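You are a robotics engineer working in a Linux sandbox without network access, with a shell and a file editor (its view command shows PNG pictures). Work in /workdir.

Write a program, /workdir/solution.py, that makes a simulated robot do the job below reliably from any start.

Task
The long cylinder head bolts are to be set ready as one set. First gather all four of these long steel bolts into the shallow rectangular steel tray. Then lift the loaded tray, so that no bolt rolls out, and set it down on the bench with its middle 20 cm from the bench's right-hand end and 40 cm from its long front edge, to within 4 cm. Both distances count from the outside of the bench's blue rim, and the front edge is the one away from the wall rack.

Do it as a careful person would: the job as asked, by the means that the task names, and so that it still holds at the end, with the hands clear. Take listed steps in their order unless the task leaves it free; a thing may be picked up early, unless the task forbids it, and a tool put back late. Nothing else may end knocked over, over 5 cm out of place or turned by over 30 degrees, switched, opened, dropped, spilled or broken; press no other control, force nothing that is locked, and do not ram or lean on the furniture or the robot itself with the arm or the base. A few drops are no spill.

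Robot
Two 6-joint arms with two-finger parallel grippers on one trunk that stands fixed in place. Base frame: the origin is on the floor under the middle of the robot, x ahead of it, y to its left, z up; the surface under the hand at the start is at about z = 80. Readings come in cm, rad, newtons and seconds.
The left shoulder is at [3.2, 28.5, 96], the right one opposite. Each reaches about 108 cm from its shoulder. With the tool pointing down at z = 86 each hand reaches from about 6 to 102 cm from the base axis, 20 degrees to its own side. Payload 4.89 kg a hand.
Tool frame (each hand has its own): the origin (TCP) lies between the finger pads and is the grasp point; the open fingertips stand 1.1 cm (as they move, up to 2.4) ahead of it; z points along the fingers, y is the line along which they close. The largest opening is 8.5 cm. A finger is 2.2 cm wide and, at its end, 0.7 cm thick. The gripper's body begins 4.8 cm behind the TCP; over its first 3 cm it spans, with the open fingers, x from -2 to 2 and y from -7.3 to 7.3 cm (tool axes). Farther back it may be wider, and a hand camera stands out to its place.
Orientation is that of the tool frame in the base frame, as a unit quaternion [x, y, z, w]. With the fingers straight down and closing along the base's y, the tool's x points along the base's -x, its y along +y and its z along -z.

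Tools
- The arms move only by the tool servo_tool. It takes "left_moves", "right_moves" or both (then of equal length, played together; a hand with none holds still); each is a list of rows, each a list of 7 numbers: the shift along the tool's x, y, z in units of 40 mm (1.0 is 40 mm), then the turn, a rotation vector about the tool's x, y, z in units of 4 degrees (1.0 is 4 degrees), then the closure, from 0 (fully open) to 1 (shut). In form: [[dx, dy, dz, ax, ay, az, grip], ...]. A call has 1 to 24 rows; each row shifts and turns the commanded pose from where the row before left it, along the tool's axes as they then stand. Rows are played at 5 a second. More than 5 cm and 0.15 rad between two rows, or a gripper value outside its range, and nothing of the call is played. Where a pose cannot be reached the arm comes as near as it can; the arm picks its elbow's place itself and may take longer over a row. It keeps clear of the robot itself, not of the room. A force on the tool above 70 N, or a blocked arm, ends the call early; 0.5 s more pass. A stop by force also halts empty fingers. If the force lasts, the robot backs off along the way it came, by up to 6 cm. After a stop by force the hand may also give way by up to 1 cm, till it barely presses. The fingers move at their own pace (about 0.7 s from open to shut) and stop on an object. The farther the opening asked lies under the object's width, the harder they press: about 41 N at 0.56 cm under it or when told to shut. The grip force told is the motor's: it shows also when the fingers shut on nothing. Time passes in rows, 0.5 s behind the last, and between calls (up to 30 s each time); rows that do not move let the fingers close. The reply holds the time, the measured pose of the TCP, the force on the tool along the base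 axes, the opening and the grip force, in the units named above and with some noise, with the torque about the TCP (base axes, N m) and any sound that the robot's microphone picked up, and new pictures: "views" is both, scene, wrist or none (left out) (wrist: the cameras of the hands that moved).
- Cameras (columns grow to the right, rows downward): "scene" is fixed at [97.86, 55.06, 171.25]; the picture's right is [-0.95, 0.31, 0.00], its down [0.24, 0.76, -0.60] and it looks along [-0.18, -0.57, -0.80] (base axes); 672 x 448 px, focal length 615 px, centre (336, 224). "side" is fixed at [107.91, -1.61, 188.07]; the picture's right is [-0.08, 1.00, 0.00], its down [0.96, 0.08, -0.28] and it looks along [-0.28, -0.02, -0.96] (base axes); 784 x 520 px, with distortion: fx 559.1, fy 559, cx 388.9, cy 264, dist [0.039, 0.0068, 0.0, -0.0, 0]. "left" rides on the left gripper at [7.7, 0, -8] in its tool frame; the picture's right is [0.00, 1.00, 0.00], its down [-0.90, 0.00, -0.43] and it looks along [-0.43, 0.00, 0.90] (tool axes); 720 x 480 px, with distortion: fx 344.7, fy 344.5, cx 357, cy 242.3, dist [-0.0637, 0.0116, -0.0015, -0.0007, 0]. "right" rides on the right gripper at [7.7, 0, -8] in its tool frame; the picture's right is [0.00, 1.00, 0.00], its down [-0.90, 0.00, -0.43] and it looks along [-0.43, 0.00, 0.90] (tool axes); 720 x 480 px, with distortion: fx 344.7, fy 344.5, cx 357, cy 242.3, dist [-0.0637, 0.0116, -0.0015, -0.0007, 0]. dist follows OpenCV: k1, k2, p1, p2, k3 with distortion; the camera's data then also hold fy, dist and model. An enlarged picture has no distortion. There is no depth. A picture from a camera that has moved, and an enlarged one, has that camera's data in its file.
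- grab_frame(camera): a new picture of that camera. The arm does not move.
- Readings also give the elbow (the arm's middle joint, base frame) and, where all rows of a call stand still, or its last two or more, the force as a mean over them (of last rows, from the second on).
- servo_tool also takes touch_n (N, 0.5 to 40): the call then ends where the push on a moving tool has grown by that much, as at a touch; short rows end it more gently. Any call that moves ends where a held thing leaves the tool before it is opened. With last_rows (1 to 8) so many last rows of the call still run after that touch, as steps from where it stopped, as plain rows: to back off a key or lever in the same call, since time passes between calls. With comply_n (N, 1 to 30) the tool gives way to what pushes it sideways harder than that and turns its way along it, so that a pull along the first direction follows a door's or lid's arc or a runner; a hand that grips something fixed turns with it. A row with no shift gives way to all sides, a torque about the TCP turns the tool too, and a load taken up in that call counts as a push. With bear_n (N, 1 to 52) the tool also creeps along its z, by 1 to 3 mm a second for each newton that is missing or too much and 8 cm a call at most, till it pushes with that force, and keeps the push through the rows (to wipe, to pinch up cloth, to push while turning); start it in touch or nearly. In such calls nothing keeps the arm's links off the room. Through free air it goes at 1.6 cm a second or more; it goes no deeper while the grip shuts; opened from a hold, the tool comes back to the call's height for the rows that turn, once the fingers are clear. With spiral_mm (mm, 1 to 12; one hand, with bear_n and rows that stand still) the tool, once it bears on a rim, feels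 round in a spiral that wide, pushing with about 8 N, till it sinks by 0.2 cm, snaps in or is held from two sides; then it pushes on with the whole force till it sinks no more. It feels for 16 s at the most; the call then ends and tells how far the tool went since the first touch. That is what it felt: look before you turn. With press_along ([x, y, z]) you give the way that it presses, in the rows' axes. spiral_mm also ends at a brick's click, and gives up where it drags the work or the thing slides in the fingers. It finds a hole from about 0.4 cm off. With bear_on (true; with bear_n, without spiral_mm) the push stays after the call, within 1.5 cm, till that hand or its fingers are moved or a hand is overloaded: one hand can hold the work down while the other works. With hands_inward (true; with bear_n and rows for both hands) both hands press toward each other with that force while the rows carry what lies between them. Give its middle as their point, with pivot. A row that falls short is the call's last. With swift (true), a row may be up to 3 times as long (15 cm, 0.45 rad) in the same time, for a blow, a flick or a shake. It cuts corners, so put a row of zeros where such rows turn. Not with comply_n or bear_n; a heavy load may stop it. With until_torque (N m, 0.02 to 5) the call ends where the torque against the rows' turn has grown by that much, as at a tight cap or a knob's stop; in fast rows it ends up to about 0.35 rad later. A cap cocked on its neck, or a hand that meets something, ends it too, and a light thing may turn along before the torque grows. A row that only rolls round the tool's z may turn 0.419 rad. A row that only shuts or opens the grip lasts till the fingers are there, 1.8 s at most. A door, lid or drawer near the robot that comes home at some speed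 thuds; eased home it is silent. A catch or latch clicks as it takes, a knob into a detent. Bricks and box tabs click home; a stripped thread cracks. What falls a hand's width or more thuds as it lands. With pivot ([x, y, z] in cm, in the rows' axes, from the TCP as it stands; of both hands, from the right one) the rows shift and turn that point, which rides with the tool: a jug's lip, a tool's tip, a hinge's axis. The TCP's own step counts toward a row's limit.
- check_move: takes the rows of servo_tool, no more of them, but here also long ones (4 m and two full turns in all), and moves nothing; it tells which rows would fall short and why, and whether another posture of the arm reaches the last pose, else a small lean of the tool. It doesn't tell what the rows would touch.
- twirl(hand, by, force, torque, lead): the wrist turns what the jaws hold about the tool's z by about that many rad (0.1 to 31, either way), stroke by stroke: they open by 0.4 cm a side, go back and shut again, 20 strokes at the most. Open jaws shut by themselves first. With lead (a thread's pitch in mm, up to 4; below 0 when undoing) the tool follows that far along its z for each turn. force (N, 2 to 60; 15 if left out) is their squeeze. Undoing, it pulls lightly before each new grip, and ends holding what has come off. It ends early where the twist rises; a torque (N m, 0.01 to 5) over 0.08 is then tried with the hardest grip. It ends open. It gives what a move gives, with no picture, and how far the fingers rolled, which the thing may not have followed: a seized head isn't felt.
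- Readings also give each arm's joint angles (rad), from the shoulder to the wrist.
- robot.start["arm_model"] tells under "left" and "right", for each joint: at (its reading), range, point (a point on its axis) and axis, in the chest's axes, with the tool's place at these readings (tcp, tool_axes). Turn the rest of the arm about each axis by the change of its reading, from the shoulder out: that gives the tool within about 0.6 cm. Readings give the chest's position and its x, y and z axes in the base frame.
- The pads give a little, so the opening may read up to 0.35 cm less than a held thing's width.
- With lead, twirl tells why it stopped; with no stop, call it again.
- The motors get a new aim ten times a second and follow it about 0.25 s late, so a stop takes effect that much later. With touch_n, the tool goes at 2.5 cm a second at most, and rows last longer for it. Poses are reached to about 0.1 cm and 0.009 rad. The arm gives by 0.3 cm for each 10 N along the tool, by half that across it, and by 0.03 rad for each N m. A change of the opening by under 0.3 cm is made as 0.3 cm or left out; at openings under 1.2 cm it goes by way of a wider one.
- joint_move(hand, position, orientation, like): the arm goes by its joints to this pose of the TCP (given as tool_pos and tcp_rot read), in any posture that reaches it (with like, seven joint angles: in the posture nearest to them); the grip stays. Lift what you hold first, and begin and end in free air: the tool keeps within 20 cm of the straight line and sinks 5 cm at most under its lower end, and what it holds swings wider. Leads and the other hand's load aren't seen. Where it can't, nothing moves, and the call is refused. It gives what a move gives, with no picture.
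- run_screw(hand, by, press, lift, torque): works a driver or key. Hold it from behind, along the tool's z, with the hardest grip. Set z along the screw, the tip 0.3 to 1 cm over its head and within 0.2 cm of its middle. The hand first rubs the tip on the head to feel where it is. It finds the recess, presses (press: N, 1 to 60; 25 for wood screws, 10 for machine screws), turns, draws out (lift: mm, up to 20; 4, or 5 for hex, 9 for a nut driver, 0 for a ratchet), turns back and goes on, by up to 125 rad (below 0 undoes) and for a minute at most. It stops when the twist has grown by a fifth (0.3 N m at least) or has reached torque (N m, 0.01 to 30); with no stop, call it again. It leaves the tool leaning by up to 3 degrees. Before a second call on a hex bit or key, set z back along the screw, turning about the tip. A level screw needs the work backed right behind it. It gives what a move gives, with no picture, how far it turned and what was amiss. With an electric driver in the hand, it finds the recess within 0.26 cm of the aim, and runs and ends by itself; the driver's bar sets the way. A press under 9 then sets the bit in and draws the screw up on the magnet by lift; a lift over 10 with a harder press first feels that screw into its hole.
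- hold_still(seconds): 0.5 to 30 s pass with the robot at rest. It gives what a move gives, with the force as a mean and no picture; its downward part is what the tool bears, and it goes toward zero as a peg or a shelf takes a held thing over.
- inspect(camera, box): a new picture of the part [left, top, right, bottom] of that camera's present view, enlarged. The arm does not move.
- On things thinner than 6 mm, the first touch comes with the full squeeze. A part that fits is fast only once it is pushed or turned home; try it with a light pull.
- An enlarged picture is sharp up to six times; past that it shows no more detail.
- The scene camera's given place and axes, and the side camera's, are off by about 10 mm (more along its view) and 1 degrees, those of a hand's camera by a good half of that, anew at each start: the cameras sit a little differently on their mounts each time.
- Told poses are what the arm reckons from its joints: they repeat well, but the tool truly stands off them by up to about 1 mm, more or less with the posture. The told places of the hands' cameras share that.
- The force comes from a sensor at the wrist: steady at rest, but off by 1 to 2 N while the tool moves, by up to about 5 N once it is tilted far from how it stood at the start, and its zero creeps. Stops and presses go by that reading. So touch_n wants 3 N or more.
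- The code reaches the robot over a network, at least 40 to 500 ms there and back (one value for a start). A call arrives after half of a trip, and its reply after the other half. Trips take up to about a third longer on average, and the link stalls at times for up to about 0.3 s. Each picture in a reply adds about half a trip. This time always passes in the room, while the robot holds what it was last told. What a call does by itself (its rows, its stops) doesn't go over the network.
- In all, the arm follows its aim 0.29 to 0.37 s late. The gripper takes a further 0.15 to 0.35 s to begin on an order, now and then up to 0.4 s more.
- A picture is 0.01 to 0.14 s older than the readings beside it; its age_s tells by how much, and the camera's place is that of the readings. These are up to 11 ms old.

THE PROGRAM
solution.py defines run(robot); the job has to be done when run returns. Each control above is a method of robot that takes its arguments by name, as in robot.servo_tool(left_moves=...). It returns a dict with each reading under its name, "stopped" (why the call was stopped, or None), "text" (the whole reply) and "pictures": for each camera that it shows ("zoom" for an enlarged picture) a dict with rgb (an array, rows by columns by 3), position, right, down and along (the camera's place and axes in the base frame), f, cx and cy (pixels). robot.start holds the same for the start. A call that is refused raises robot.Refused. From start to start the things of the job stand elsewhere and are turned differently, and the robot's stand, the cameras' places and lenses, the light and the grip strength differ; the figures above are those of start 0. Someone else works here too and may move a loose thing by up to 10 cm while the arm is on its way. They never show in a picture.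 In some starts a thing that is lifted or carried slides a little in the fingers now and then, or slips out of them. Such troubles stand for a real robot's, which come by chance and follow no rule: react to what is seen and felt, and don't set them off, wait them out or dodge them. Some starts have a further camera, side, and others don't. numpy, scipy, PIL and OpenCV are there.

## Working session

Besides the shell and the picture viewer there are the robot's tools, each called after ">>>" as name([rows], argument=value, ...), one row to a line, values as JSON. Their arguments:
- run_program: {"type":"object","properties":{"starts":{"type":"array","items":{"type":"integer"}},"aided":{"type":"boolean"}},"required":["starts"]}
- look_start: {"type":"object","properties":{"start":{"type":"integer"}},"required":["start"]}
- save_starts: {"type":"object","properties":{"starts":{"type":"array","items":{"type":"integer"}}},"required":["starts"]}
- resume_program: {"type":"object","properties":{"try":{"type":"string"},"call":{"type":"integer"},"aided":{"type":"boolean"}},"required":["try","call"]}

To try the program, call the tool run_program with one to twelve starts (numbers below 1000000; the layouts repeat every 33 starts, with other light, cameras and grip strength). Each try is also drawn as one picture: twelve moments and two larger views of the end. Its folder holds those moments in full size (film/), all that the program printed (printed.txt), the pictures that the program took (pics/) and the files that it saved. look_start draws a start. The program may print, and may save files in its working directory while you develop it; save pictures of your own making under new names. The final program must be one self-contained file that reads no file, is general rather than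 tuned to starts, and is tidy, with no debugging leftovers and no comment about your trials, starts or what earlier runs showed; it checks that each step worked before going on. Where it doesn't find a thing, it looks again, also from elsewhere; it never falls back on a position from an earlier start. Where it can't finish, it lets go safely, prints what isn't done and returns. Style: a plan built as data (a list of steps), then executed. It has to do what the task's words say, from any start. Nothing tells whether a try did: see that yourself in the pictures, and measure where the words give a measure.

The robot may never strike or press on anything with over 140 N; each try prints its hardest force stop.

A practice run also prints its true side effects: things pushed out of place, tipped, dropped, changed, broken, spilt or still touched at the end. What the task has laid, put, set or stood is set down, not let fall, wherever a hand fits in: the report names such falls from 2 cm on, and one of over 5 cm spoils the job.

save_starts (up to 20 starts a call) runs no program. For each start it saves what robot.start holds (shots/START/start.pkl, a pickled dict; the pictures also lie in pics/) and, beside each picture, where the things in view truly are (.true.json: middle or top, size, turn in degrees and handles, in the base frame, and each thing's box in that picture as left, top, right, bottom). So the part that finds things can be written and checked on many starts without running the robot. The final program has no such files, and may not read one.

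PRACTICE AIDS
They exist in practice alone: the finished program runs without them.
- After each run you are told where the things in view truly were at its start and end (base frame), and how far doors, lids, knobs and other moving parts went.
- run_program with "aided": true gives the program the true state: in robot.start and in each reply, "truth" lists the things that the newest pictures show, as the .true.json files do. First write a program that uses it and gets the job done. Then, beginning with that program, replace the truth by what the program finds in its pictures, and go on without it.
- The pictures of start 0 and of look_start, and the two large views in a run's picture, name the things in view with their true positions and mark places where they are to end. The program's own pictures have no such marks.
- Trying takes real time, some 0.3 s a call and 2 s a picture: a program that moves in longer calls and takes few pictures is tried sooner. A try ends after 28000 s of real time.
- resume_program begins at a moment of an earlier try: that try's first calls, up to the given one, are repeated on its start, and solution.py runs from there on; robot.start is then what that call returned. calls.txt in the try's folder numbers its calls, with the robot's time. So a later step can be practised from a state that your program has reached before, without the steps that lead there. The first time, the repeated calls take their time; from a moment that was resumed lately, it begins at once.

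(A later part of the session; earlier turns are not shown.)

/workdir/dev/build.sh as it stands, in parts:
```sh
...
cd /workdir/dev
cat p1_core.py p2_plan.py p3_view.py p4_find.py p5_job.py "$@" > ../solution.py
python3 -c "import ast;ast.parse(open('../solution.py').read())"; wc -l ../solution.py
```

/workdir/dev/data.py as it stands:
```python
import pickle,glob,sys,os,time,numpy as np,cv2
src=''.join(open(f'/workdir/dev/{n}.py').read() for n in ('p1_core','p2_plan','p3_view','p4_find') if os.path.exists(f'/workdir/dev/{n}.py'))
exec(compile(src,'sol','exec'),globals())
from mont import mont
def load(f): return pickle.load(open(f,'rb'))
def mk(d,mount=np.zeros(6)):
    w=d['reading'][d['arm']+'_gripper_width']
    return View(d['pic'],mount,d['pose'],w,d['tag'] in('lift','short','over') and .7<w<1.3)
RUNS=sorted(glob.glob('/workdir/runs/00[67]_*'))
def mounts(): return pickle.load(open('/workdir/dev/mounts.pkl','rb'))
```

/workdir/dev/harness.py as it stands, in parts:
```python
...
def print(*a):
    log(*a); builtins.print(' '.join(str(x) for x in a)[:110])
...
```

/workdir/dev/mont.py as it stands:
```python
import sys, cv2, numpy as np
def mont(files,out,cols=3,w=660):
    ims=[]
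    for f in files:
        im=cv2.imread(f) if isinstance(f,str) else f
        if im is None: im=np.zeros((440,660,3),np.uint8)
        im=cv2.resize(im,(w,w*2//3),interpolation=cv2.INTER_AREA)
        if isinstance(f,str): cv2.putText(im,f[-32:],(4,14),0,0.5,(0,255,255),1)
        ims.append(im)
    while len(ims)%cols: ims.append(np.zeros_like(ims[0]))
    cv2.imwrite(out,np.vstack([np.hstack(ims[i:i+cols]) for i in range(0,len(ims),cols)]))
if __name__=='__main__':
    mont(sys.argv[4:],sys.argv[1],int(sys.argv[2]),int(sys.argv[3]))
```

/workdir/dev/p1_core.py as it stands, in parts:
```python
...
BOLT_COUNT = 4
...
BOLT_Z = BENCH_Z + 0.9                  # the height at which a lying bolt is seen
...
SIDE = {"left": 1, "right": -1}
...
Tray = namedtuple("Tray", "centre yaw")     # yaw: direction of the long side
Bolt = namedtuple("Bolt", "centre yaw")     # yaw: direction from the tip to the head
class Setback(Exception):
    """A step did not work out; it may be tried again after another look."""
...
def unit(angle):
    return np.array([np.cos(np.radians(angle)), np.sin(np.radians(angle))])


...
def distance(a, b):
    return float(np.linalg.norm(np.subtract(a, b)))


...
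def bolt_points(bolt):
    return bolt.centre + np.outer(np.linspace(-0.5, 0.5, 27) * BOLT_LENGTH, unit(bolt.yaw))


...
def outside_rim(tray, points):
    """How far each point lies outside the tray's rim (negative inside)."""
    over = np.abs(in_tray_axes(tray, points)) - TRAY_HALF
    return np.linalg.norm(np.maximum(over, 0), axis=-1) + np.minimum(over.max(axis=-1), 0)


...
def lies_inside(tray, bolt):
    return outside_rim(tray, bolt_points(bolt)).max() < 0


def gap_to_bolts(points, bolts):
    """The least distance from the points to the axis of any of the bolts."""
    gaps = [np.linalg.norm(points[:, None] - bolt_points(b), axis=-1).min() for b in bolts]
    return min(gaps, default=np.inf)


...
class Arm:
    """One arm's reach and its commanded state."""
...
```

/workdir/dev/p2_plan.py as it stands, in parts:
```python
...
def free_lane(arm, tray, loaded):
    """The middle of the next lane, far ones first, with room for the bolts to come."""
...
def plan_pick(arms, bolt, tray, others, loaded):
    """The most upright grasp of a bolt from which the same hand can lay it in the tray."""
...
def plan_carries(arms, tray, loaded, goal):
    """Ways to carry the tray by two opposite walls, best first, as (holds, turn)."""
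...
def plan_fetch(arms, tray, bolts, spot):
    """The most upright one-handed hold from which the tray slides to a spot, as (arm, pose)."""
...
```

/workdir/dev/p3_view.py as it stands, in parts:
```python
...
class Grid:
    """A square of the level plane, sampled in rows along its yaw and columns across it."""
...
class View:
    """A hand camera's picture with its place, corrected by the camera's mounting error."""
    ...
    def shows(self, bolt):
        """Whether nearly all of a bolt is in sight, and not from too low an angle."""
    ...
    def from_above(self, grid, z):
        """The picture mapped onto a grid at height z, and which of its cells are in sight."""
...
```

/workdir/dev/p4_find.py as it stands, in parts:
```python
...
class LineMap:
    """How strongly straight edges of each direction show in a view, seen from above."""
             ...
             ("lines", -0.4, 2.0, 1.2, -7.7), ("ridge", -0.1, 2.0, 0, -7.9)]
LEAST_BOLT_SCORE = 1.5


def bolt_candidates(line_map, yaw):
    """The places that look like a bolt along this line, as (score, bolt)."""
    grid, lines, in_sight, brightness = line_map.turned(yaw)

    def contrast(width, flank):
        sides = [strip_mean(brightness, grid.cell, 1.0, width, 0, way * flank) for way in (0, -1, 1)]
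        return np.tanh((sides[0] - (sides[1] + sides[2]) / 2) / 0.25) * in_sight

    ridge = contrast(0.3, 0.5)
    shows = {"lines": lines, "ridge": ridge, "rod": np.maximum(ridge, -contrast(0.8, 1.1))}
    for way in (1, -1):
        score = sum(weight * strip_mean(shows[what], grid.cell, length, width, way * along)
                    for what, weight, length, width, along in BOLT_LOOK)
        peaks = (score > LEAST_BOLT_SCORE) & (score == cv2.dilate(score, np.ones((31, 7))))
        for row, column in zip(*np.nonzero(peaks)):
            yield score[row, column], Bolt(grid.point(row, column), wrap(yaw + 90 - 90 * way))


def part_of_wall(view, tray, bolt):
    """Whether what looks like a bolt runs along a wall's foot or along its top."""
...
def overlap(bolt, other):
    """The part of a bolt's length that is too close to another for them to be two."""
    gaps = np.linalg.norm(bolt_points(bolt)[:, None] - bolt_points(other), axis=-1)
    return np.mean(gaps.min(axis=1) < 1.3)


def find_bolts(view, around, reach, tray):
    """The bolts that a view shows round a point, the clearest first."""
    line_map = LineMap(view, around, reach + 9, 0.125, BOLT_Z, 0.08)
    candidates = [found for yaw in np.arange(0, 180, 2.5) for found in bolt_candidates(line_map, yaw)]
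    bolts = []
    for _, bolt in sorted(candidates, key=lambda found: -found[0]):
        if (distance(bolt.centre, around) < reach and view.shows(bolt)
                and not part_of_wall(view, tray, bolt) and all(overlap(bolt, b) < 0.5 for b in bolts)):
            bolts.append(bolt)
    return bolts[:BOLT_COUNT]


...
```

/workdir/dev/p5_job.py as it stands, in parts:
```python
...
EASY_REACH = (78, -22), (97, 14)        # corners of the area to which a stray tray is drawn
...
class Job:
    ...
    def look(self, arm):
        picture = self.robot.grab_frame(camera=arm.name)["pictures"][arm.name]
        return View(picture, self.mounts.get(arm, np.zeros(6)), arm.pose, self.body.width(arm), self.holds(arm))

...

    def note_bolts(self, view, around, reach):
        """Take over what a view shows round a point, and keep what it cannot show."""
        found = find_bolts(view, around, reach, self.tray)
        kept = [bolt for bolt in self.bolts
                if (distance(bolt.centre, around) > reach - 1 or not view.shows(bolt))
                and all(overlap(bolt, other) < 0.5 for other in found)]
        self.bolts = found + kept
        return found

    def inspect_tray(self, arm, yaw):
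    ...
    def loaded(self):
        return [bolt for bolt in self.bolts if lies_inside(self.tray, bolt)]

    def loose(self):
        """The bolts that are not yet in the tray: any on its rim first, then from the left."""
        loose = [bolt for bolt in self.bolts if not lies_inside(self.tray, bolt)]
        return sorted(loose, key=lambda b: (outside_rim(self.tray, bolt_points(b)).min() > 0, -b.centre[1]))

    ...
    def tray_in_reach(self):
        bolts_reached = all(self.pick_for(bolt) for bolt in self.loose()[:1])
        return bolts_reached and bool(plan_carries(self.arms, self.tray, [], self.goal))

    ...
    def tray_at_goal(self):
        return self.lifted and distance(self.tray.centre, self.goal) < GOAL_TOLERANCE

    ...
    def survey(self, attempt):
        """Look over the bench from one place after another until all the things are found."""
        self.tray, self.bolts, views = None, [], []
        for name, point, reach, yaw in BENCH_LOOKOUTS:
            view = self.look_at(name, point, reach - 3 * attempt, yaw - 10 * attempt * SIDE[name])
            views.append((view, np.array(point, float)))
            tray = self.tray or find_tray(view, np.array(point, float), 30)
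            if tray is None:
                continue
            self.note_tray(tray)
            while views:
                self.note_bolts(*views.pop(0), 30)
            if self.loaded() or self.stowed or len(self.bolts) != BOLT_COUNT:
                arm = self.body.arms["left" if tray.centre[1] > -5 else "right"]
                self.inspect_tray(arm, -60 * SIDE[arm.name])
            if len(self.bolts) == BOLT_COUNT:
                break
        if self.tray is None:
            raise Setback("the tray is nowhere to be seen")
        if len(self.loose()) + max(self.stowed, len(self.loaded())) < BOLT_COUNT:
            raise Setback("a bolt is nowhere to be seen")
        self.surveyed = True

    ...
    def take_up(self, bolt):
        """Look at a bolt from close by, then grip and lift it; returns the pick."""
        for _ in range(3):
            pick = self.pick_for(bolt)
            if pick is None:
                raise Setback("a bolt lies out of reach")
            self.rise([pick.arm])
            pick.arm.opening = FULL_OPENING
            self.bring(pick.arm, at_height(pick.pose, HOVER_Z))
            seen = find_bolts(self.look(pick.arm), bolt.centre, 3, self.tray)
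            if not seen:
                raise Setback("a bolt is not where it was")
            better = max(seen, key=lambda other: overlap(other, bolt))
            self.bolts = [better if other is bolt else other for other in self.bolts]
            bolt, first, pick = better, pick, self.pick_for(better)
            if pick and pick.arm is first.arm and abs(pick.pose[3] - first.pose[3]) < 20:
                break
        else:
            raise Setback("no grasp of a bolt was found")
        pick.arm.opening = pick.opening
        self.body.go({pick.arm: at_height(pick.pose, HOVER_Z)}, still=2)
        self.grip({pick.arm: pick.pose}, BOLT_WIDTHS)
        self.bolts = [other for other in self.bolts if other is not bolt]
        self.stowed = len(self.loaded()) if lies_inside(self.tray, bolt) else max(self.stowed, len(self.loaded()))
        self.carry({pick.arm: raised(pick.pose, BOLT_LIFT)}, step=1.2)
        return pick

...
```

View /workdir/runs/008_start0/film.png

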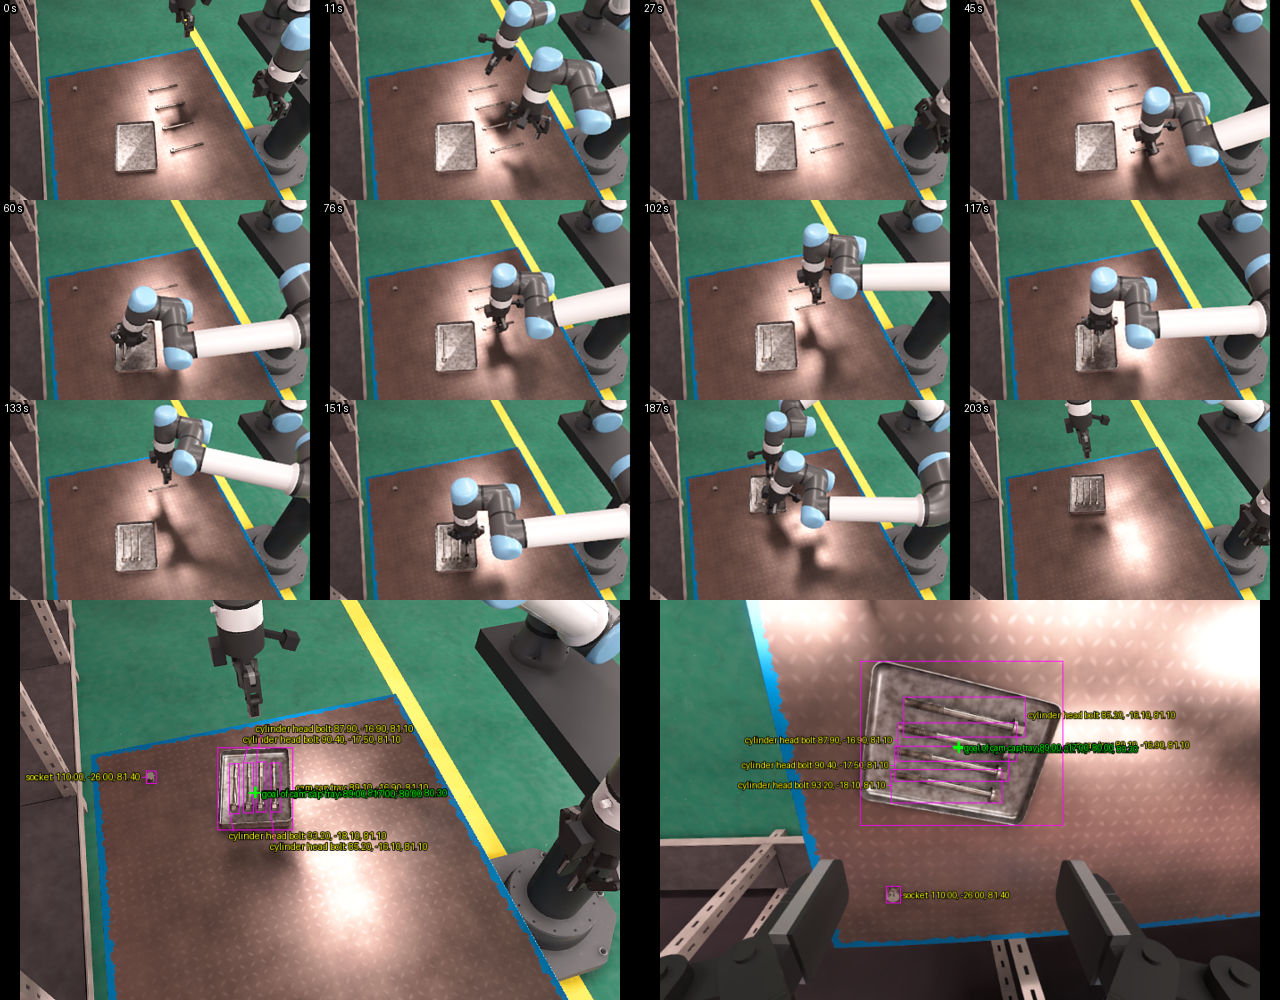

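>>> run_program(starts=[3,5,7,8,14,16,18,4,6,11,15,17])

```text
start 3: the program ran to its end; ended at 199 s after 91 calls; force stops 0; side effects: none; picture: runs/009_start3/film.png
truly, at the start (base frame, cm): cylinder head bolt middle [73.5, 9.0, 80.7], turned -90.0 degrees; cam cap tray top [90.4, 5.1, 80.3], turned -86.0 degrees; cylinder head bolt middle [73.5, -1.0, 80.7], turned -90.0 degrees; cylinder head bolt middle [73.5, -11.0, 80.7], turned -90.0 degrees; cylinder head bolt middle [73.5, -21.0, 80.7], turned -90.0 degrees; cam cap tray middle [90.4, 5.1, 81.1], turned -86.0 degrees; far end of the workbench top [85.0, -6.0, 80.0], turned -90.0 degrees
truly, at the end (base frame, cm): cylinder head bolt middle [93.3, -21.6, 81.1], turned -175.0 degrees; cam cap tray top [89.1, -22.1, 80.3], turned -85.0 degrees; cylinder head bolt middle [90.5, -21.9, 81.1], turned -175.0 degrees; cylinder head bolt middle [87.8, -22.2, 81.1], turned -175.0 degrees; cylinder head bolt middle [85.0, -22.3, 81.1], turned -176.0 degrees; cam cap tray middle [89.1, -22.1, 81.1], turned -85.0 degrees; far end of the workbench top [85.0, -6.0, 80.0], turned -90.0 degrees; socket middle [110.0, -31.0, 81.4], turned -90.0 degrees
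Done: the loaded tray stands 0.2 cm from its place.

start 5: the program ran to its end; ended at 242 s after 106 calls; force stops 0; side effects: none; picture: runs/009_start5/film.png
truly, at the start (base frame, cm): cylinder head bolt middle [68.5, 9.0, 80.7], turned -90.0 degrees; cam cap tray top [86.9, 5.2, 80.3], turned -79.0 degrees; cylinder head bolt middle [68.5, -1.0, 80.7], turned -90.0 degrees; cylinder head bolt middle [68.5, -11.0, 80.7], turned -90.0 degrees; cylinder head bolt middle [68.5, -21.0, 80.7], turned -90.0 degrees; cam cap tray middle [86.9, 5.2, 81.1], turned -79.0 degrees; far end of the workbench top [80.0, -6.0, 80.0], turned -90.0 degrees
truly, at the end (base frame, cm): cylinder head bolt middle [88.1, -21.2, 81.1], turned -169.0 degrees; cam cap tray top [84.0, -22.4, 80.3], turned -79.0 degrees; cylinder head bolt middle [85.4, -21.9, 81.1], turned -169.0 degrees; cylinder head bolt middle [82.6, -22.5, 81.1], turned -169.0 degrees; cylinder head bolt middle [79.9, -23.0, 81.1], turned -169.0 degrees; cam cap tray middle [84.0, -22.4, 81.1], turned -79.0 degrees; far end of the workbench top [80.0, -6.0, 80.0], turned -90.0 degrees; socket middle [105.0, -31.0, 81.4], turned -90.0 degrees
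Setback in 'carry the tray to its place': stopped in row 7 (left hand): the held thing left the tool; the comm
Done: the loaded tray stands 0.4 cm from its place.

start 7: the program ran to its end; ended at 196 s after 92 calls; force stops 0; side effects: none; picture: runs/009_start7/film.png
truly, at the start (base frame, cm): cylinder head bolt middle [73.5, 14.0, 80.7], turned -90.0 degrees; cam cap tray top [92.5, 10.9, 80.3], turned -9.0 degrees; cylinder head bolt middle [73.5, 4.0, 80.7], turned -90.0 degrees; cylinder head bolt middle [73.5, -6.0, 80.7], turned -90.0 degrees; cylinder head bolt middle [73.5, -16.0, 80.7], turned -90.0 degrees; cam cap tray middle [92.5, 10.9, 81.1], turned -9.0 degrees; far end of the workbench top [85.0, -1.0, 80.0], turned -90.0 degrees
truly, at the end (base frame, cm): cylinder head bolt middle [87.8, -21.0, 81.1], turned -98.0 degrees; cam cap tray top [88.7, -16.8, 80.3], turned -8.0 degrees; cylinder head bolt middle [88.2, -18.3, 81.1], turned -98.0 degrees; cylinder head bolt middle [88.5, -15.5, 81.1], turned -97.0 degrees; cylinder head bolt middle [89.0, -12.8, 81.1], turned -98.0 degrees; cam cap tray middle [88.7, -16.8, 81.1], turned -8.0 degrees; far end of the workbench top [85.0, -1.0, 80.0], turned -90.0 degrees; socket middle [110.0, -26.0, 81.4], turned -90.0 degrees
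Done: the loaded tray stands 0.2 cm from its place.

start 8: the program ran to its end; ended at 195 s after 93 calls; force stops 0; side effects: none; picture: runs/009_start8/film.png
truly, at the start (base frame, cm): cylinder head bolt middle [78.5, 9.0, 80.7], turned -90.0 degrees; cam cap tray top [97.3, 2.7, 80.3], turned -86.0 degrees; cylinder head bolt middle [78.5, -1.0, 80.7], turned -90.0 degrees; cylinder head bolt middle [78.5, -11.0, 80.7], turned -90.0 degrees; cylinder head bolt middle [78.5, -21.0, 80.7], turned -90.0 degrees; cam cap tray middle [97.3, 2.7, 81.1], turned -86.0 degrees; far end of the workbench top [90.0, -6.0, 80.0], turned -90.0 degrees
truly, at the end (base frame, cm): cylinder head bolt middle [99.5, -21.7, 81.2], turned 6.0 degrees; cam cap tray top [94.2, -21.9, 80.3], turned -86.0 degrees; cylinder head bolt middle [96.9, -21.7, 81.1], turned 5.0 degrees; cylinder head bolt middle [94.5, -21.7, 81.1], turned -176.0 degrees; cylinder head bolt middle [91.7, -21.8, 81.1], turned -176.0 degrees; cam cap tray middle [94.2, -21.9, 81.1], turned -86.0 degrees; far end of the workbench top [90.0, -6.0, 80.0], turned -90.0 degrees; socket middle [115.0, -31.0, 81.4], turned -90.0 degrees
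Done: the loaded tray stands 0.2 cm from its place.

start 14: the program ran to its end; ended at 217 s after 94 calls; force stops 0; side effects: none; picture: runs/009_start14/film.png
truly, at the start (base frame, cm): cylinder head bolt middle [78.5, 14.0, 80.7], turned -90.0 degrees; cam cap tray top [97.7, 10.1, 80.3], turned -101.0 degrees; cylinder head bolt middle [78.5, 4.0, 80.7], turned -90.0 degrees; cylinder head bolt middle [78.5, -6.0, 80.7], turned -90.0 degrees; cylinder head bolt middle [78.5, -16.0, 80.7], turned -90.0 degrees; cam cap tray middle [97.7, 10.1, 81.1], turned -101.0 degrees; far end of the workbench top [90.0, -1.0, 80.0], turned -90.0 degrees
truly, at the end (base frame, cm): cylinder head bolt middle [98.2, -17.6, 81.1], turned -11.0 degrees; cam cap tray top [93.9, -16.7, 80.3], turned -101.0 degrees; cylinder head bolt middle [95.7, -17.2, 81.1], turned -11.0 degrees; cylinder head bolt middle [93.1, -16.6, 81.1], turned -10.0 degrees; cylinder head bolt middle [90.6, -16.2, 81.1], turned -11.0 degrees; cam cap tray middle [93.9, -16.7, 81.1], turned -101.0 degrees; far end of the workbench top [90.0, -1.0, 80.0], turned -90.0 degrees; socket middle [115.0, -26.0, 81.4], turned -90.0 degrees
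Done: the loaded tray stands 0.2 cm from its place.

start 16: the program ran to its end; ended at 310 s after 145 calls; force stops 0; side effects: none; picture: runs/009_start16/film.png
truly, at the start (base frame, cm): cylinder head bolt middle [73.5, 14.0, 80.7], turned -90.0 degrees; cam cap tray top [91.5, 8.7, 80.3], turned 0.0 degrees; cylinder head bolt middle [73.5, 4.0, 80.7], turned -90.0 degrees; cylinder head bolt middle [73.5, -6.0, 80.7], turned -90.0 degrees; cylinder head bolt middle [73.5, -16.0, 80.7], turned -90.0 degrees; cam cap tray middle [91.5, 8.7, 81.1], turned 0.0 degrees; far end of the workbench top [85.0, -1.0, 80.0], turned -90.0 degrees; used oil filter middle [103.2, 56.0, 110.0], turned -115.0 degrees
truly, at the end (base frame, cm): cylinder head bolt middle [88.5, -21.0, 81.1], turned -180.0 degrees; cam cap tray top [88.9, -16.8, 80.3], turned 0.0 degrees; cylinder head bolt middle [88.1, -18.3, 81.1], turned -89.0 degrees; cylinder head bolt middle [88.6, -15.6, 81.1], turned -90.0 degrees; cylinder head bolt middle [88.8, -12.8, 81.1], turned -90.0 degrees; cam cap tray middle [88.9, -16.8, 81.1], turned 0.0 degrees; far end of the workbench top [85.0, -1.0, 80.0], turned -90.0 degrees; socket middle [110.0, -26.0, 81.4], turned -90.0 degrees
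Setback in 'lay bolt 1 in the tray': stopped in row 6 (left hand): the held thing left the tool; the commanded
Setback in 'lay bolt 2 in the tray': stopped in row 8 (left hand): the held thing left the tool; the commanded
Setback in 'lay bolt 2 in the tray': a bolt is not where it was
Setback in 'lay bolt 2 in the tray': a bolt is not where it was
Setback in 'lay bolt 2 in the tray': a bolt is not where it was
Setback in 'lay bolt 2 in the tray': a bolt is not where it was
Setback in 'lay bolt 2 in the tray': a bolt is not where it was
Done: the loaded tray stands 0.1 cm from its place.

start 18: the program ran to its end; ended at 231 s after 103 calls; force stops 0; side effects: none; picture: runs/009_start18/film.png
truly, at the start (base frame, cm): cylinder head bolt middle [68.5, 9.0, 80.7], turned -90.0 degrees; cam cap tray top [84.7, 2.9, 80.3], turned 89.0 degrees; cylinder head bolt middle [68.5, -1.0, 80.7], turned -90.0 degrees; cylinder head bolt middle [68.5, -11.0, 80.7], turned -90.0 degrees; cylinder head bolt middle [68.5, -21.0, 80.7], turned -90.0 degrees; cam cap tray middle [84.7, 2.9, 81.1], turned 89.0 degrees; far end of the workbench top [80.0, -6.0, 80.0], turned -90.0 degrees
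truly, at the end (base frame, cm): cylinder head bolt middle [88.0, -22.2, 81.1], turned 90.0 degrees; cam cap tray top [83.8, -21.8, 80.3], turned 89.0 degrees; cylinder head bolt middle [85.2, -22.1, 81.1], turned 0.0 degrees; cylinder head bolt middle [82.4, -22.0, 81.1], turned -1.0 degrees; cylinder head bolt middle [79.5, -22.1, 81.1], turned -1.0 degrees; cam cap tray middle [83.8, -21.8, 81.1], turned 89.0 degrees; far end of the workbench top [80.0, -6.0, 80.0], turned -90.0 degrees; socket middle [105.0, -31.0, 81.4], turned -90.0 degrees
Setback in 'lay bolt 1 in the tray': stopped in row 6 (left hand): the held thing left the tool; the commanded
Done: the loaded tray stands 0.2 cm from its place.

start 4: the program ran to its end; ended at 323 s after 139 calls; force stops 0; side effects: none; picture: runs/009_start4/film.png
truly, at the start (base frame, cm): cylinder head bolt middle [73.5, 9.0, 80.7], turned -90.0 degrees; cam cap tray top [90.6, 2.1, 80.3], turned -92.0 degrees; cylinder head bolt middle [73.5, -1.0, 80.7], turned -90.0 degrees; cylinder head bolt middle [73.5, -11.0, 80.7], turned -90.0 degrees; cylinder head bolt middle [73.5, -21.0, 80.7], turned -90.0 degrees; cam cap tray middle [90.6, 2.1, 81.1], turned -92.0 degrees; far end of the workbench top [85.0, -6.0, 80.0], turned -90.0 degrees
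truly, at the end (base frame, cm): cylinder head bolt middle [92.8, -22.6, 81.2], turned -2.0 degrees; cam cap tray top [88.7, -22.2, 80.3], turned -92.0 degrees; cylinder head bolt middle [90.0, -22.3, 81.1], turned -3.0 degrees; cylinder head bolt middle [87.2, -22.2, 81.2], turned -4.0 degrees; cylinder head bolt middle [84.6, -21.8, 81.1], turned 178.0 degrees; cam cap tray middle [88.7, -22.2, 81.1], turned -92.0 degrees; far end of the workbench top [85.0, -6.0, 80.0], turned -90.0 degrees; socket middle [110.0, -31.0, 81.4], turned -90.0 degrees
Setback in 'lay bolt 3 in the tray': stopped in row 6 (left hand): the held thing left the tool; the commanded
Setback in 'lay bolt 3 in the tray': stopped in row 11 (left hand): the held thing left the tool; the commande
Setback in 'lay bolt 4 in the tray': stopped in row 6 (left hand): the held thing left the tool; the commanded
Setback in 'lay bolt 4 in the tray': stopped in row 6 (left hand): the held thing left the tool; the commanded
Done: the loaded tray stands 0.3 cm from its place.

start 6: the program ran to its end; ended at 188 s after 90 calls; force stops 0; side effects: none; picture: runs/009_start6/film.png
truly, at the start (base frame, cm): cylinder head bolt middle [68.5, 14.0, 80.7], turned -90.0 degrees; cam cap tray top [86.3, 7.1, 80.3], turned 77.0 degrees; cylinder head bolt middle [68.5, 4.0, 80.7], turned -90.0 degrees; cylinder head bolt middle [68.5, -6.0, 80.7], turned -90.0 degrees; cylinder head bolt middle [68.5, -16.0, 80.7], turned -90.0 degrees; cam cap tray middle [86.3, 7.1, 81.1], turned 77.0 degrees; far end of the workbench top [80.0, -1.0, 80.0], turned -90.0 degrees
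truly, at the end (base frame, cm): cylinder head bolt middle [88.2, -18.0, 81.1], turned -13.0 degrees; cam cap tray top [84.1, -16.8, 80.3], turned 77.0 degrees; cylinder head bolt middle [85.6, -17.3, 81.1], turned -13.0 degrees; cylinder head bolt middle [82.8, -16.4, 81.1], turned -13.0 degrees; cylinder head bolt middle [80.1, -15.9, 81.1], turned -13.0 degrees; cam cap tray middle [84.1, -16.8, 81.1], turned 77.0 degrees; far end of the workbench top [80.0, -1.0, 80.0], turned -90.0 degrees; socket middle [105.0, -26.0, 81.4], turned -90.0 degrees
Done: the loaded tray stands 0.3 cm from its place.

start 11: the program ran to its end; ended at 222 s after 91 calls; force stops 0; side effects: none; picture: runs/009_start11/film.png
truly, at the start (base frame, cm): cylinder head bolt middle [73.5, 9.0, 80.7], turned -90.0 degrees; cam cap tray top [92.7, 3.3, 80.3], turned -74.0 degrees; cylinder head bolt middle [73.5, -1.0, 80.7], turned -90.0 degrees; cylinder head bolt middle [73.5, -11.0, 80.7], turned -90.0 degrees; cylinder head bolt middle [73.5, -21.0, 80.7], turned -90.0 degrees; cam cap tray middle [92.7, 3.3, 81.1], turned -74.0 degrees; far end of the workbench top [85.0, -6.0, 80.0], turned -90.0 degrees
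truly, at the end (base frame, cm): cylinder head bolt middle [93.2, -20.6, 81.1], turned -163.0 degrees; cam cap tray top [89.1, -22.1, 80.3], turned -74.0 degrees; cylinder head bolt middle [90.9, -21.4, 81.1], turned -164.0 degrees; cylinder head bolt middle [88.3, -22.1, 81.1], turned -164.0 degrees; cylinder head bolt middle [85.7, -22.9, 81.1], turned -164.0 degrees; cam cap tray middle [89.1, -22.1, 81.1], turned -74.0 degrees; far end of the workbench top [85.0, -6.0, 80.0], turned -90.0 degrees; socket middle [110.0, -31.0, 81.4], turned -90.0 degrees
Done: the loaded tray stands 0.2 cm from its place.

start 15: the program ran to its end; ended at 183 s after 90 calls; force stops 0; side effects: none; picture: runs/009_start15/film.png
truly, at the start (base frame, cm): cylinder head bolt middle [73.5, 19.0, 80.7], turned -90.0 degrees; cam cap tray top [91.0, 14.0, 80.3], turned -90.0 degrees; cylinder head bolt middle [73.5, 9.0, 80.7], turned -90.0 degrees; cylinder head bolt middle [73.5, -1.0, 80.7], turned -90.0 degrees; cylinder head bolt middle [73.5, -11.0, 80.7], turned -90.0 degrees; cam cap tray middle [91.0, 14.0, 81.1], turned -90.0 degrees; far end of the workbench top [85.0, 4.0, 80.0], turned -90.0 degrees
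truly, at the end (base frame, cm): cylinder head bolt middle [93.1, -11.6, 81.1], turned -179.0 degrees; cam cap tray top [88.7, -11.9, 80.3], turned -90.0 degrees; cylinder head bolt middle [90.4, -11.7, 81.1], turned 180.0 degrees; cylinder head bolt middle [87.7, -11.7, 81.1], turned -180.0 degrees; cylinder head bolt middle [85.0, -11.8, 81.1], turned -180.0 degrees; cam cap tray middle [88.7, -11.9, 81.1], turned -90.0 degrees; far end of the workbench top [85.0, 4.0, 80.0], turned -90.0 degrees; socket middle [110.0, -21.0, 81.4], turned -90.0 degrees
Done: the loaded tray stands 0.2 cm from its place.

start 17: the program ran to its end; ended at 210 s after 105 calls; force stops 0; side effects: none; picture: runs/009_start17/film.png
truly, at the start (base frame, cm): cylinder head bolt middle [73.5, 14.0, 80.7], turned -90.0 degrees; cam cap tray top [92.9, 9.7, 80.3], turned -174.0 degrees; cylinder head bolt middle [73.5, 4.0, 80.7], turned -90.0 degrees; cylinder head bolt middle [73.5, -6.0, 80.7], turned -90.0 degrees; cylinder head bolt middle [73.5, -16.0, 80.7], turned -90.0 degrees; cam cap tray middle [92.9, 9.7, 81.1], turned -174.0 degrees; far end of the workbench top [85.0, -1.0, 80.0], turned -90.0 degrees
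truly, at the end (base frame, cm): cylinder head bolt middle [89.1, -21.0, 81.1], turned -83.0 degrees; cam cap tray top [89.0, -16.8, 80.3], turned -173.0 degrees; cylinder head bolt middle [88.9, -18.2, 81.1], turned -83.0 degrees; cylinder head bolt middle [88.6, -15.6, 81.1], turned -83.0 degrees; cylinder head bolt middle [88.4, -12.9, 81.1], turned 7.0 degrees; cam cap tray middle [89.0, -16.8, 81.1], turned -173.0 degrees; far end of the workbench top [85.0, -1.0, 80.0], turned -90.0 degrees; socket middle [110.0, -26.0, 81.4], turned -90.0 degrees
Setback in 'lay bolt 4 in the tray': stopped in row 9 (left hand): the held thing left the tool; the commanded
Done: the loaded tray stands 0.2 cm from its place.
```

```bash
cd /workdir; cut -c1-190 runs/009_start16/log.txt | sed -n '13,100p' | grep -v 'move'; ls runs/009_start16/*.pkl | xargs -n1 basename | tr '\n' ' '
```

```text
  14.6 measure_goal 0
  22.5   look 11 measure_goal right [ 64.86 -24.01 108.59   0.03 -13.97   0.  ]
  22.5    -> [ 88.73 -16.77]
  22.5 survey 0
  27.8   look 12 survey left [ 74.65   4.23 111.57   0.09  -1.08  -7.62]
  27.8    -> tray [91.41  8.6 ] 0.0 (73.5,4.0,0) (73.9,-6.0,0) (73.4,-16.0,-2) (73.5,13.9,0) stowed 0 cpu 6.7
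  27.8 load_bolt 0
  35.5   look 13 take_up left [73.91 13.88 88.01 -0.07 10.   -0.03]
  44.9    -> tray [91.41  8.6 ] 0.0 (73.5,4.0,0) (73.9,-6.0,0) (73.4,-16.0,-2) stowed 0 cpu 0.6
  44.9 Setback in 'lay bolt 1 in the tray': stopped in row 6 (left hand): the held thing left the tool; the commanded pose is now the measured one
  48.2 survey 0
  50.6   look 14 survey left [ 74.65   4.22 111.59  -0.08  -1.07  -7.55]
  50.6    -> tray [91.36  8.6 ] 0.0 (73.5,4.0,0) (73.4,-16.0,-2) (73.4,-6.0,0) (72.6,16.4,15) stowed 0 cpu 6.9
  50.6 load_bolt 1
  60.0   look 15 take_up left [72.96 16.5  87.99 14.96 10.01 -0.08]
  72.8   look 16 confirm_tray left [87.76  4.4  84.2   0.   10.    0.  ]
  82.2   look 17 inspect_tray left [ 88.79  11.52 102.77  -0.05   4.62  -7.27]
  82.2    -> tray [91.46  8.62] 0.0 (91.2,4.4,0i) (73.5,4.0,0) (73.4,-16.0,-2) (73.4,-6.0,0) stowed 1 cpu 3.5
  82.2 load_bolt 0
  86.6   look 18 take_up left [73.89  4.02 88.02 -0.    9.96 -0.03]
  98.9    -> tray [91.46  8.62] 0.0 (91.2,4.4,0i) (73.4,-16.0,-2) (73.4,-6.0,0) stowed 2 cpu 0.7
  98.9 Setback in 'lay bolt 2 in the tray': stopped in row 8 (left hand): the held thing left the tool; the commanded pose is now the measured one
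 102.2 survey 0
 104.5   look 19 survey left [ 74.67   4.23 111.59  -0.05  -1.1   -7.62]
 113.4   look 20 inspect_tray left [ 86.42   7.32 102.52 -59.95   1.56  12.49]
 113.4    -> tray [91.46  8.65] 0.0 (81.8,5.2,8) (91.2,4.3,0i) (73.9,-6.0,0) (73.4,-15.9,-2) stowed 2 cpu 8.7
 113.4 load_bolt 1
 119.3   look 21 take_up left [79.26  4.91 88.    7.49 -0.   -0.03]
 119.3    -> tray [91.46  8.65] 0.0 (81.8,5.2,8) (91.2,4.3,0i) (73.9,-6.0,0) (73.4,-15.9,-2) stowed 2 cpu 0.5
 119.3 Setback in 'lay bolt 2 in the tray': a bolt is not where it was
 119.3 survey 0
 122.1   look 22 survey left [ 74.68   4.26 111.58  -0.01  -1.14  -7.62]
 129.6   look 23 inspect_tray left [ 86.4    7.3  102.51 -59.99   1.67  12.51]
 129.6    -> tray [91.43  8.62] 0.0 (81.9,5.2,8) (91.2,4.2,0i) (73.4,-6.0,0) (73.4,-15.9,-2) stowed 2 cpu 8.5
 129.6 load_bolt 2
 135.3   look 24 take_up left [79.33  4.87 88.    7.49  0.    0.  ]
 135.3    -> tray [91.43  8.62] 0.0 (81.9,5.2,8) (91.2,4.2,0i) (73.4,-6.0,0) (73.4,-15.9,-2) stowed 2 cpu 0.5
 135.3 Setback in 'lay bolt 2 in the tray': a bolt is not where it was
 135.3 survey 0
 138.2   look 25 survey left [ 74.68   4.23 111.6    0.02  -1.14  -7.58]
 145.8   look 26 inspect_tray left [ 86.36   7.29 102.51 -60.03   1.58  12.45]
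 145.8    -> tray [91.46  8.65] 0.0 (81.8,5.2,8) (91.2,4.3,0i) (73.4,-6.0,0) (73.4,-15.9,-2) stowed 2 cpu 9.0
 145.8 load_bolt 3
 151.2   look 27 take_up left [79.25  4.88 88.01  7.49 -0.   -0.03]
 151.2    -> tray [91.46  8.65] 0.0 (81.8,5.2,8) (91.2,4.3,0i) (73.4,-6.0,0) (73.4,-15.9,-2) stowed 2 cpu 0.5
 151.2 Setback in 'lay bolt 2 in the tray': a bolt is not where it was
 151.2 survey 0
 154.1   look 28 survey left [ 74.66   4.23 111.57   0.06  -1.11  -7.68]
 163.8   look 29 inspect_tray left [ 86.41   7.32 102.52 -59.99   1.65  12.54]
 163.8    -> tray [91.46  8.65] 0.0 (81.9,5.3,8) (91.2,4.3,0i) (73.5,-6.0,0) (73.4,-16.0,0) stowed 2 cpu 8.7
 163.8 load_bolt 4
 168.8   look 30 take_up left [79.38  4.91 87.99  7.52 -0.   -0.07]
 168.8    -> tray [91.46  8.65] 0.0 (81.9,5.3,8) (91.2,4.3,0i) (73.5,-6.0,0) (73.4,-16.0,0) stowed 2 cpu 0.5
 168.8 Setback in 'lay bolt 2 in the tray': a bolt is not where it was
 168.8 survey 0
 171.7   look 31 survey left [ 74.66   4.21 111.58   0.06  -1.08  -7.65]
 179.1   look 32 inspect_tray left [ 86.42   7.32 102.51 -60.04   1.63  12.5 ]
 179.1    -> tray [91.43  8.68] 0.0 (81.9,5.3,8) (91.2,4.3,0i) (73.9,-6.0,0) (73.4,-16.0,0) stowed 2 cpu 8.5
 179.1 load_bolt 5
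 184.3   look 33 take_up left [79.33  4.93 87.98  7.49 -0.07  0.  ]
 184.3    -> tray [91.43  8.68] 0.0 (81.9,5.3,8) (91.2,4.3,0i) (73.9,-6.0,0) (73.4,-16.0,0) stowed 2 cpu 0.5
 184.3 Setback in 'lay bolt 2 in the tray': a bolt is not where it was
 184.3 survey 0
 187.2   look 34 survey left [ 74.65   4.2  111.59  -0.05  -1.1   -7.58]
 195.8   look 35 inspect_tray left [ 86.37   7.3  102.52 -60.02   1.64  12.49]
 195.8    -> tray [91.41  8.65] 0.0 (81.9,5.3,8) (91.2,4.3,0i) (73.4,-16.0,-2) (73.4,-6.0,0) stowed 2 cpu 7.7
 195.8 load_bolt 6
 200.9   look 36 take_up left [79.33  4.91 87.99  7.52  0.    0.03]
 212.6   look 37 confirm_tray left [84.01  7.05 84.02  0.    0.    0.  ]
 221.8   look 38 inspect_tray left [ 88.84  11.56 102.76   0.03   4.61  -7.35]
 221.8    -> tray [91.51  8.65] 0.0 (91.0,7.1,0i) (89.9,4.4,-180i) (73.4,-16.0,-2) (73.4,-6.0,0) stowed 3 cpu 2.7
 221.8 load_bolt 0
 226.3   look 39 take_up left [73.78 -5.99 88.    0.07 10.   -0.01]
 239.3   look 40 confirm_tray left [87.91  9.85 84.2   0.   10.    0.  ]
 248.3   look 41 inspect_tray left [ 88.95  11.55 102.78  -0.14   4.63  -7.24]
 248.3    -> tray [91.49  8.65] 0.0 (91.0,7.1,0i) (91.5,9.9,0i) (91.4,4.3,0i) (73.4,-16.0,-2) stowed 4 cpu 3.3
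 248.3 load_bolt 0
 252.9   look 42 take_up left [ 73.82 -16.03  88.    -2.47   0.04  -0.07]
v001_calibrate_cameras.pkl v002_calibrate_cameras.pkl v003_calibrate_cameras.pkl v004_calibrate_cameras.pkl v005_calibrate_cameras.pkl v006_calibrate_cameras.pkl v007_calibrate_cameras.pkl v008_calibrate_cameras.pkl v009_calibrate_cameras.pkl v010_calibrate_cameras.pkl v011_measure_goal.pkl v012_survey.pkl v013_take_up.pkl v014_survey.pkl v015_take_up.pkl v016_confirm_tray.pkl v017_inspect_tray.pkl v018_take_up.pkl v019_survey.pkl v020_inspect_tray.pkl v021_take_up.pkl v022_survey.pkl v023_inspect_tray.pkl v024_take_up.pkl v025_survey.pkl v026_inspect_tray.pkl v027_take_up.pkl v028_survey.pkl v029_inspect_tray.pkl v030_take_up.pkl v031_survey.pkl v032_inspect_tray.pkl v033_take_up.pkl v034_survey.pkl v035_inspect_tray.pkl v036_take_up.pkl v037_confirm_tray.pkl v038_inspect_tray.pkl v039_take_up.pkl v040_confirm_tray.pkl v041_inspect_tray.pkl v042_take_up.pkl v043_confirm_tray.pkl v044_inspect_tray.pkl v045_confirm_tray.pkl v046_inspect_tray.pkl 
```

```bash
cd /workdir/dev; cat >> data.py <<'E'
def mk2(d): return View(d['pic'],d['mount'],d['pose'],d['width'],d['holding'])
def draw(v,tray,B,c,half=14,cell=.06,z=None):
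    g=Grid(c,half,cell); rgb,ok=v.from_above(g,z or BOLT_Z); rgb[~ok]*=.5
    im=np.ascontiguousarray(rgb[::-1,::-1,::-1].astype(np.uint8))
    px=lambda p:tuple((g.middle-(np.array(p)-g.centre)/cell)[::-1].round().astype(int).tolist())
    for b in B:
        P=bolt_points(b); cv2.line(im,px(P[0]),px(P[-1]),(0,255,0),1); cv2.circle(im,px(P[-1]),4,(0,0,255),1)
    if tray:
        for a,b in product((-1,1),repeat=2): cv2.circle(im,px(tray.centre+a*10*unit(tray.yaw)+b*7.5*unit(tray.yaw+90)),3,(0,255,255),1)
    return im
def sheet(ims,cols=4,out='m1.png'):
    ims=list(ims)
    while len(ims)%cols: ims.append(ims[0]*0)
    cv2.imwrite(out,np.vstack([np.hstack(ims[k:k+cols]) for k in range(0,len(ims),cols)]))
def cands(v,around,reach,least=1.0):
    global LEAST_BOLT_SCORE
    old,LEAST_BOLT_SCORE=LEAST_BOLT_SCORE,least
    lm=LineMap(v,around,reach+9,0.125,BOLT_Z,0.08)
    C=sorted([f for y in np.arange(0,180,2.5) for f in bolt_candidates(lm,y) if distance(f[1].centre,around)<reach],key=lambda f:-f[0]); LEAST_BOLT_SCORE=old
    return C
E
cat > t20.py <<'E'
from data import *
import glob
ims=[]
for n in (19,20,21,36):
    d=load(glob.glob(f'/workdir/runs/009_start16/v{n:03d}*')[0]); v=mk2(d); tray=Tray(np.array([91.46,8.65]),0.)
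    c=np.array([81.8,5.2]); C=cands(v,c,3)[:3]
    print(n,[(round(float(s),2),b.centre.round(1),float(b.yaw),bool(v.shows(b)),bool(part_of_wall(v,tray,b))) for s,b in C])
    ims.append(draw(v,tray,[b for s,b in C[:1]],c))
sheet(ims)
E
python3 t20.py
```

```text
19 [(1.71, array([82.3,  5.7]), -175.0, True, False), (1.64, array([83. ,  5.8]), 5.0, True, False), (1.61, array([82.2,  5.7]), -177.5, True, False)]
20 [(2.14, array([81.8,  5.2]), 7.5, True, False), (2.01, array([81.8,  5.2]), 10.0, True, False), (1.86, array([81.8,  5.3]), 5.0, True, False)]
21 [(1.44, array([82.2,  5.9]), -175.0, True, False), (1.42, array([82.3,  6.8]), -90.0, True, True), (1.37, array([82.3,  8.1]), 90.0, False, True)]
36 [(1.5, array([82.2,  5.9]), -175.0, True, False), (1.49, array([82.3,  6.8]), -90.0, True, True), (1.42, array([82.1,  5.8]), -177.5, True, False)]
```

View /workdir/dev/m1.png

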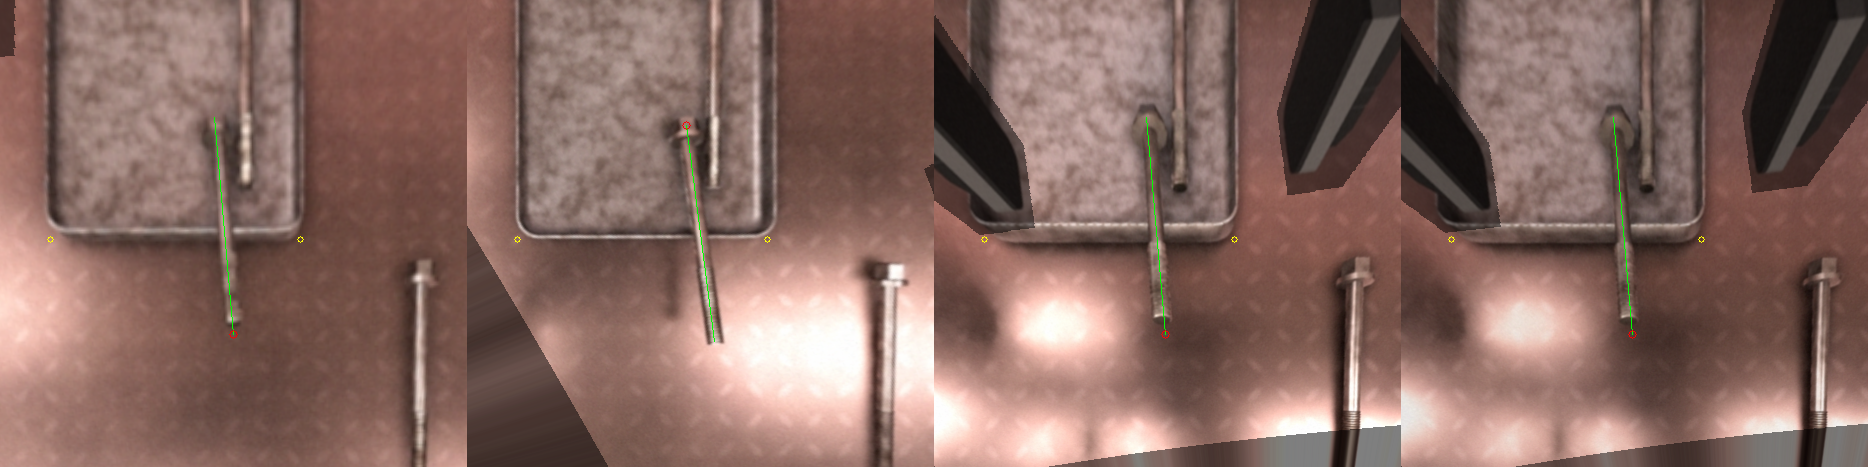

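```bash
cd /workdir/dev; python3 - <<'E'
s=open('p4_find.py').read()
s=s.replace("LEAST_BOLT_SCORE = 1.5\n","CLEAR_SCORE, FAINT_SCORE = 1.5, 1.15    # a faint likeness counts only where a bolt is expected\n")
s=s.replace("def bolt_candidates(line_map, yaw):","def bolt_candidates(line_map, yaw, least_score):").replace("score > LEAST_BOLT_SCORE","score > least_score")
s=s.replace("def find_bolts(view, around, reach, tray):","def find_bolts(view, around, reach, tray, least_score):")
s=s.replace("    candidates = [found for yaw in np.arange(0, 180, 2.5) for found in bolt_candidates(line_map, yaw)]\n","    candidates = [found for yaw in np.arange(0, 180, 2.5)\n                  for found in bolt_candidates(line_map, yaw, least_score)]\n")
open('p4_find.py','w').write(s)
s=open('p5_job.py').read()
def rep(a,b):
    global s
    assert s.count(a)==1,a
    s=s.replace(a,b)
rep("def note_bolts(self, view, around, reach):","def note_bolts(self, view, around, reach, least_score=CLEAR_SCORE):")
rep("found = find_bolts(view, around, reach, self.tray)","found = find_bolts(view, around, reach, self.tray, least_score)")
rep("        self.bolts = found + kept\n        return found\n","        self.bolts = found + kept\n")
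rep("self.note_bolts(*views.pop(0), 30)","self.note_bolts(*views.pop(0), 30, CLEAR_SCORE - 0.07 * attempt)")
rep('''            seen = find_bolts(self.look(pick.arm), bolt.centre, 3, self.tray)
            if not seen:
                raise Setback("a bolt is not where it was")
            better = max(seen, key=lambda other: overlap(other, bolt))
''','''            seen = find_bolts(self.look(pick.arm), bolt.centre, 3, self.tray, FAINT_SCORE)
            better = next((other for other in seen if overlap(other, bolt) > 0.5), None)
            if better is None:
                raise Setback("a bolt is not where it was")
''')
rep("self.stowed = len(self.loaded()) if lies_inside(self.tray, bolt) else max(self.stowed, len(self.loaded()))","self.stowed, self.lifted = BOLT_COUNT - 1 - len(self.loose()), False")
rep('''        return bolts_reached and bool(plan_carries(self.arms, self.tray, [], self.goal))''','''        return self.tray_at_goal() or bolts_reached and bool(plan_carries(self.arms, self.tray, [], self.goal))''')
open('p5_job.py','w').write(s)
s=open('data.py').read()
s=s.replace("    global LEAST_BOLT_SCORE\n    old,LEAST_BOLT_SCORE=LEAST_BOLT_SCORE,least\n","").replace("; LEAST_BOLT_SCORE=old","").replace("bolt_candidates(lm,y)","bolt_candidates(lm,y,least)")
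open('data.py','w').write(s)
E
cat > t21.py <<'E'
from data import *
import collections
exec(open('p5_job.py').read())
start=load('/workdir/shots/0/start.pkl'); arms=[Arm(start,n) for n in SIDE]
import json
L=[]
for n in range(23):
    T=[t for f in glob.glob(f'/workdir/shots/{n}/**/*.true.json',recursive=True) for t in (lambda j:j if isinstance(j,list) else j.get('things',j))(json.load(open(f)))]
    tr=[t for t in T if t['name'].endswith('tray') and 'centre' in t][0]; g=[t for t in T if 'workbench' in t['name']][0]
    B={tuple(t['centre'][:2]) for t in T if t['name'].endswith('bolt')}
    L.append((Tray(np.array(tr['centre'][:2]),tr['yaw']),[Bolt(np.array(b),0.) for b in sorted(B,key=lambda b:-b[1])],np.array(g['top'][:2])+[4,-16]))
pickle.dump([(tuple(t),[tuple(b) for b in B],g) for t,B,g in L],open('layouts.pkl','wb'))
rng=np.random.default_rng(0); C=collections.Counter()
def feasible(tray,B,goal):
    B=list(B); ins=[]
    if not plan_carries(arms,tray,[],goal): return 'carry'
    while B:
        b=B.pop(0); pk=plan_pick(arms,b,tray,B+ins,ins)
        if pk is None: return f'pick{len(ins)}'
        m=free_lane(pk.arm,tray,ins)
        if gap_to_bolts(bolt_points(Bolt(m,tray.yaw)),ins)<1.5: return f'tight{len(ins)}'
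        ins.append(Bolt(m,tray.yaw))
    return 'ok'
for k in range(230):
    tray,B,goal=L[k%23]; d=rng.uniform(4,10)*unit(rng.uniform(0,360))
    if k<138:
        t2=Tray(tray.centre+d,tray.yaw+rng.uniform(-20,20))
        if min(outside_rim(t2,bolt_points(b)).min() for b in B)<1: continue
        r=feasible(t2,B,goal)
        if r!='ok':
            spot=np.clip(t2.centre,*EASY_REACH); f=plan_fetch(arms,t2,B,spot); r2=feasible(Tray(spot,t2.yaw),B,goal)
            print(k%23,t2.centre.round(1),round(t2.yaw),r,'fetch',f and (f[0].name,f[1].round()),r2)
        C['tray',r]+=1
    else:
        i=rng.integers(4); B=list(B); B[i]=Bolt(B[i].centre+d,rng.uniform(-60,60))
        if outside_rim(tray,bolt_points(B[i])).min()<1 or gap_to_bolts(bolt_points(B[i]),B[:i]+B[i+1:])<1.6: continue
        r=feasible(tray,B,goal); C['bolt',r]+=1
        if r!='ok': print(k%23,tray,B[i],r)
print(C)
E
time timeout 550 python3 t21.py
```

```text
7 [101.9   9. ] -28 carry fetch ('left', array([  93.,   14.,   81., -118.,  -20.,    0.])) ok
8 [106.4   1.6] -68 carry fetch ('left', array([  99.,    9.,   81., -158.,  -25.,    0.])) ok
9 [102.6   4.6] -71 carry fetch ('left', array([  95.,   12.,   81., -161.,  -10.,    0.])) ok
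8 [104.2   1.7] -75 carry fetch ('left', array([  97.,   10.,   81., -165.,  -20.,    0.])) ok
13 [105.3  -1.3] 94 carry fetch ('left', array([ 100.,    8.,   81., -176.,  -25.,    0.])) ok
14 [97.9 19.3] -115 carry fetch ('left', array([91., 22., 81., 65.,  0.,  0.])) ok
19 [103.4   4.3] -79 carry fetch ('left', array([  97.,   13.,   81., -169.,  -15.,    0.])) ok
2 [99.1 19. ] 75 carry fetch ('left', array([92., 21., 81., 75.,  0.,  0.])) ok
13 [103.4  -1. ] 67 tight2 fetch ('right', array([ 95.,  -8.,  81., 157., -20.,   0.])) ok
13 [100.6  -5.1] 80 tight3 fetch ('right', array([ 94., -14.,  81., 170., -10.,   0.])) ok
Counter({('tray', 'ok'): 69, ('bolt', 'ok'): 59, ('tray', 'carry'): 8, ('tray', 'tight2'): 1, ('tray', 'tight3'): 1})
real	1m5.908s
user	1m6.022s
sys	0m0.044s
```

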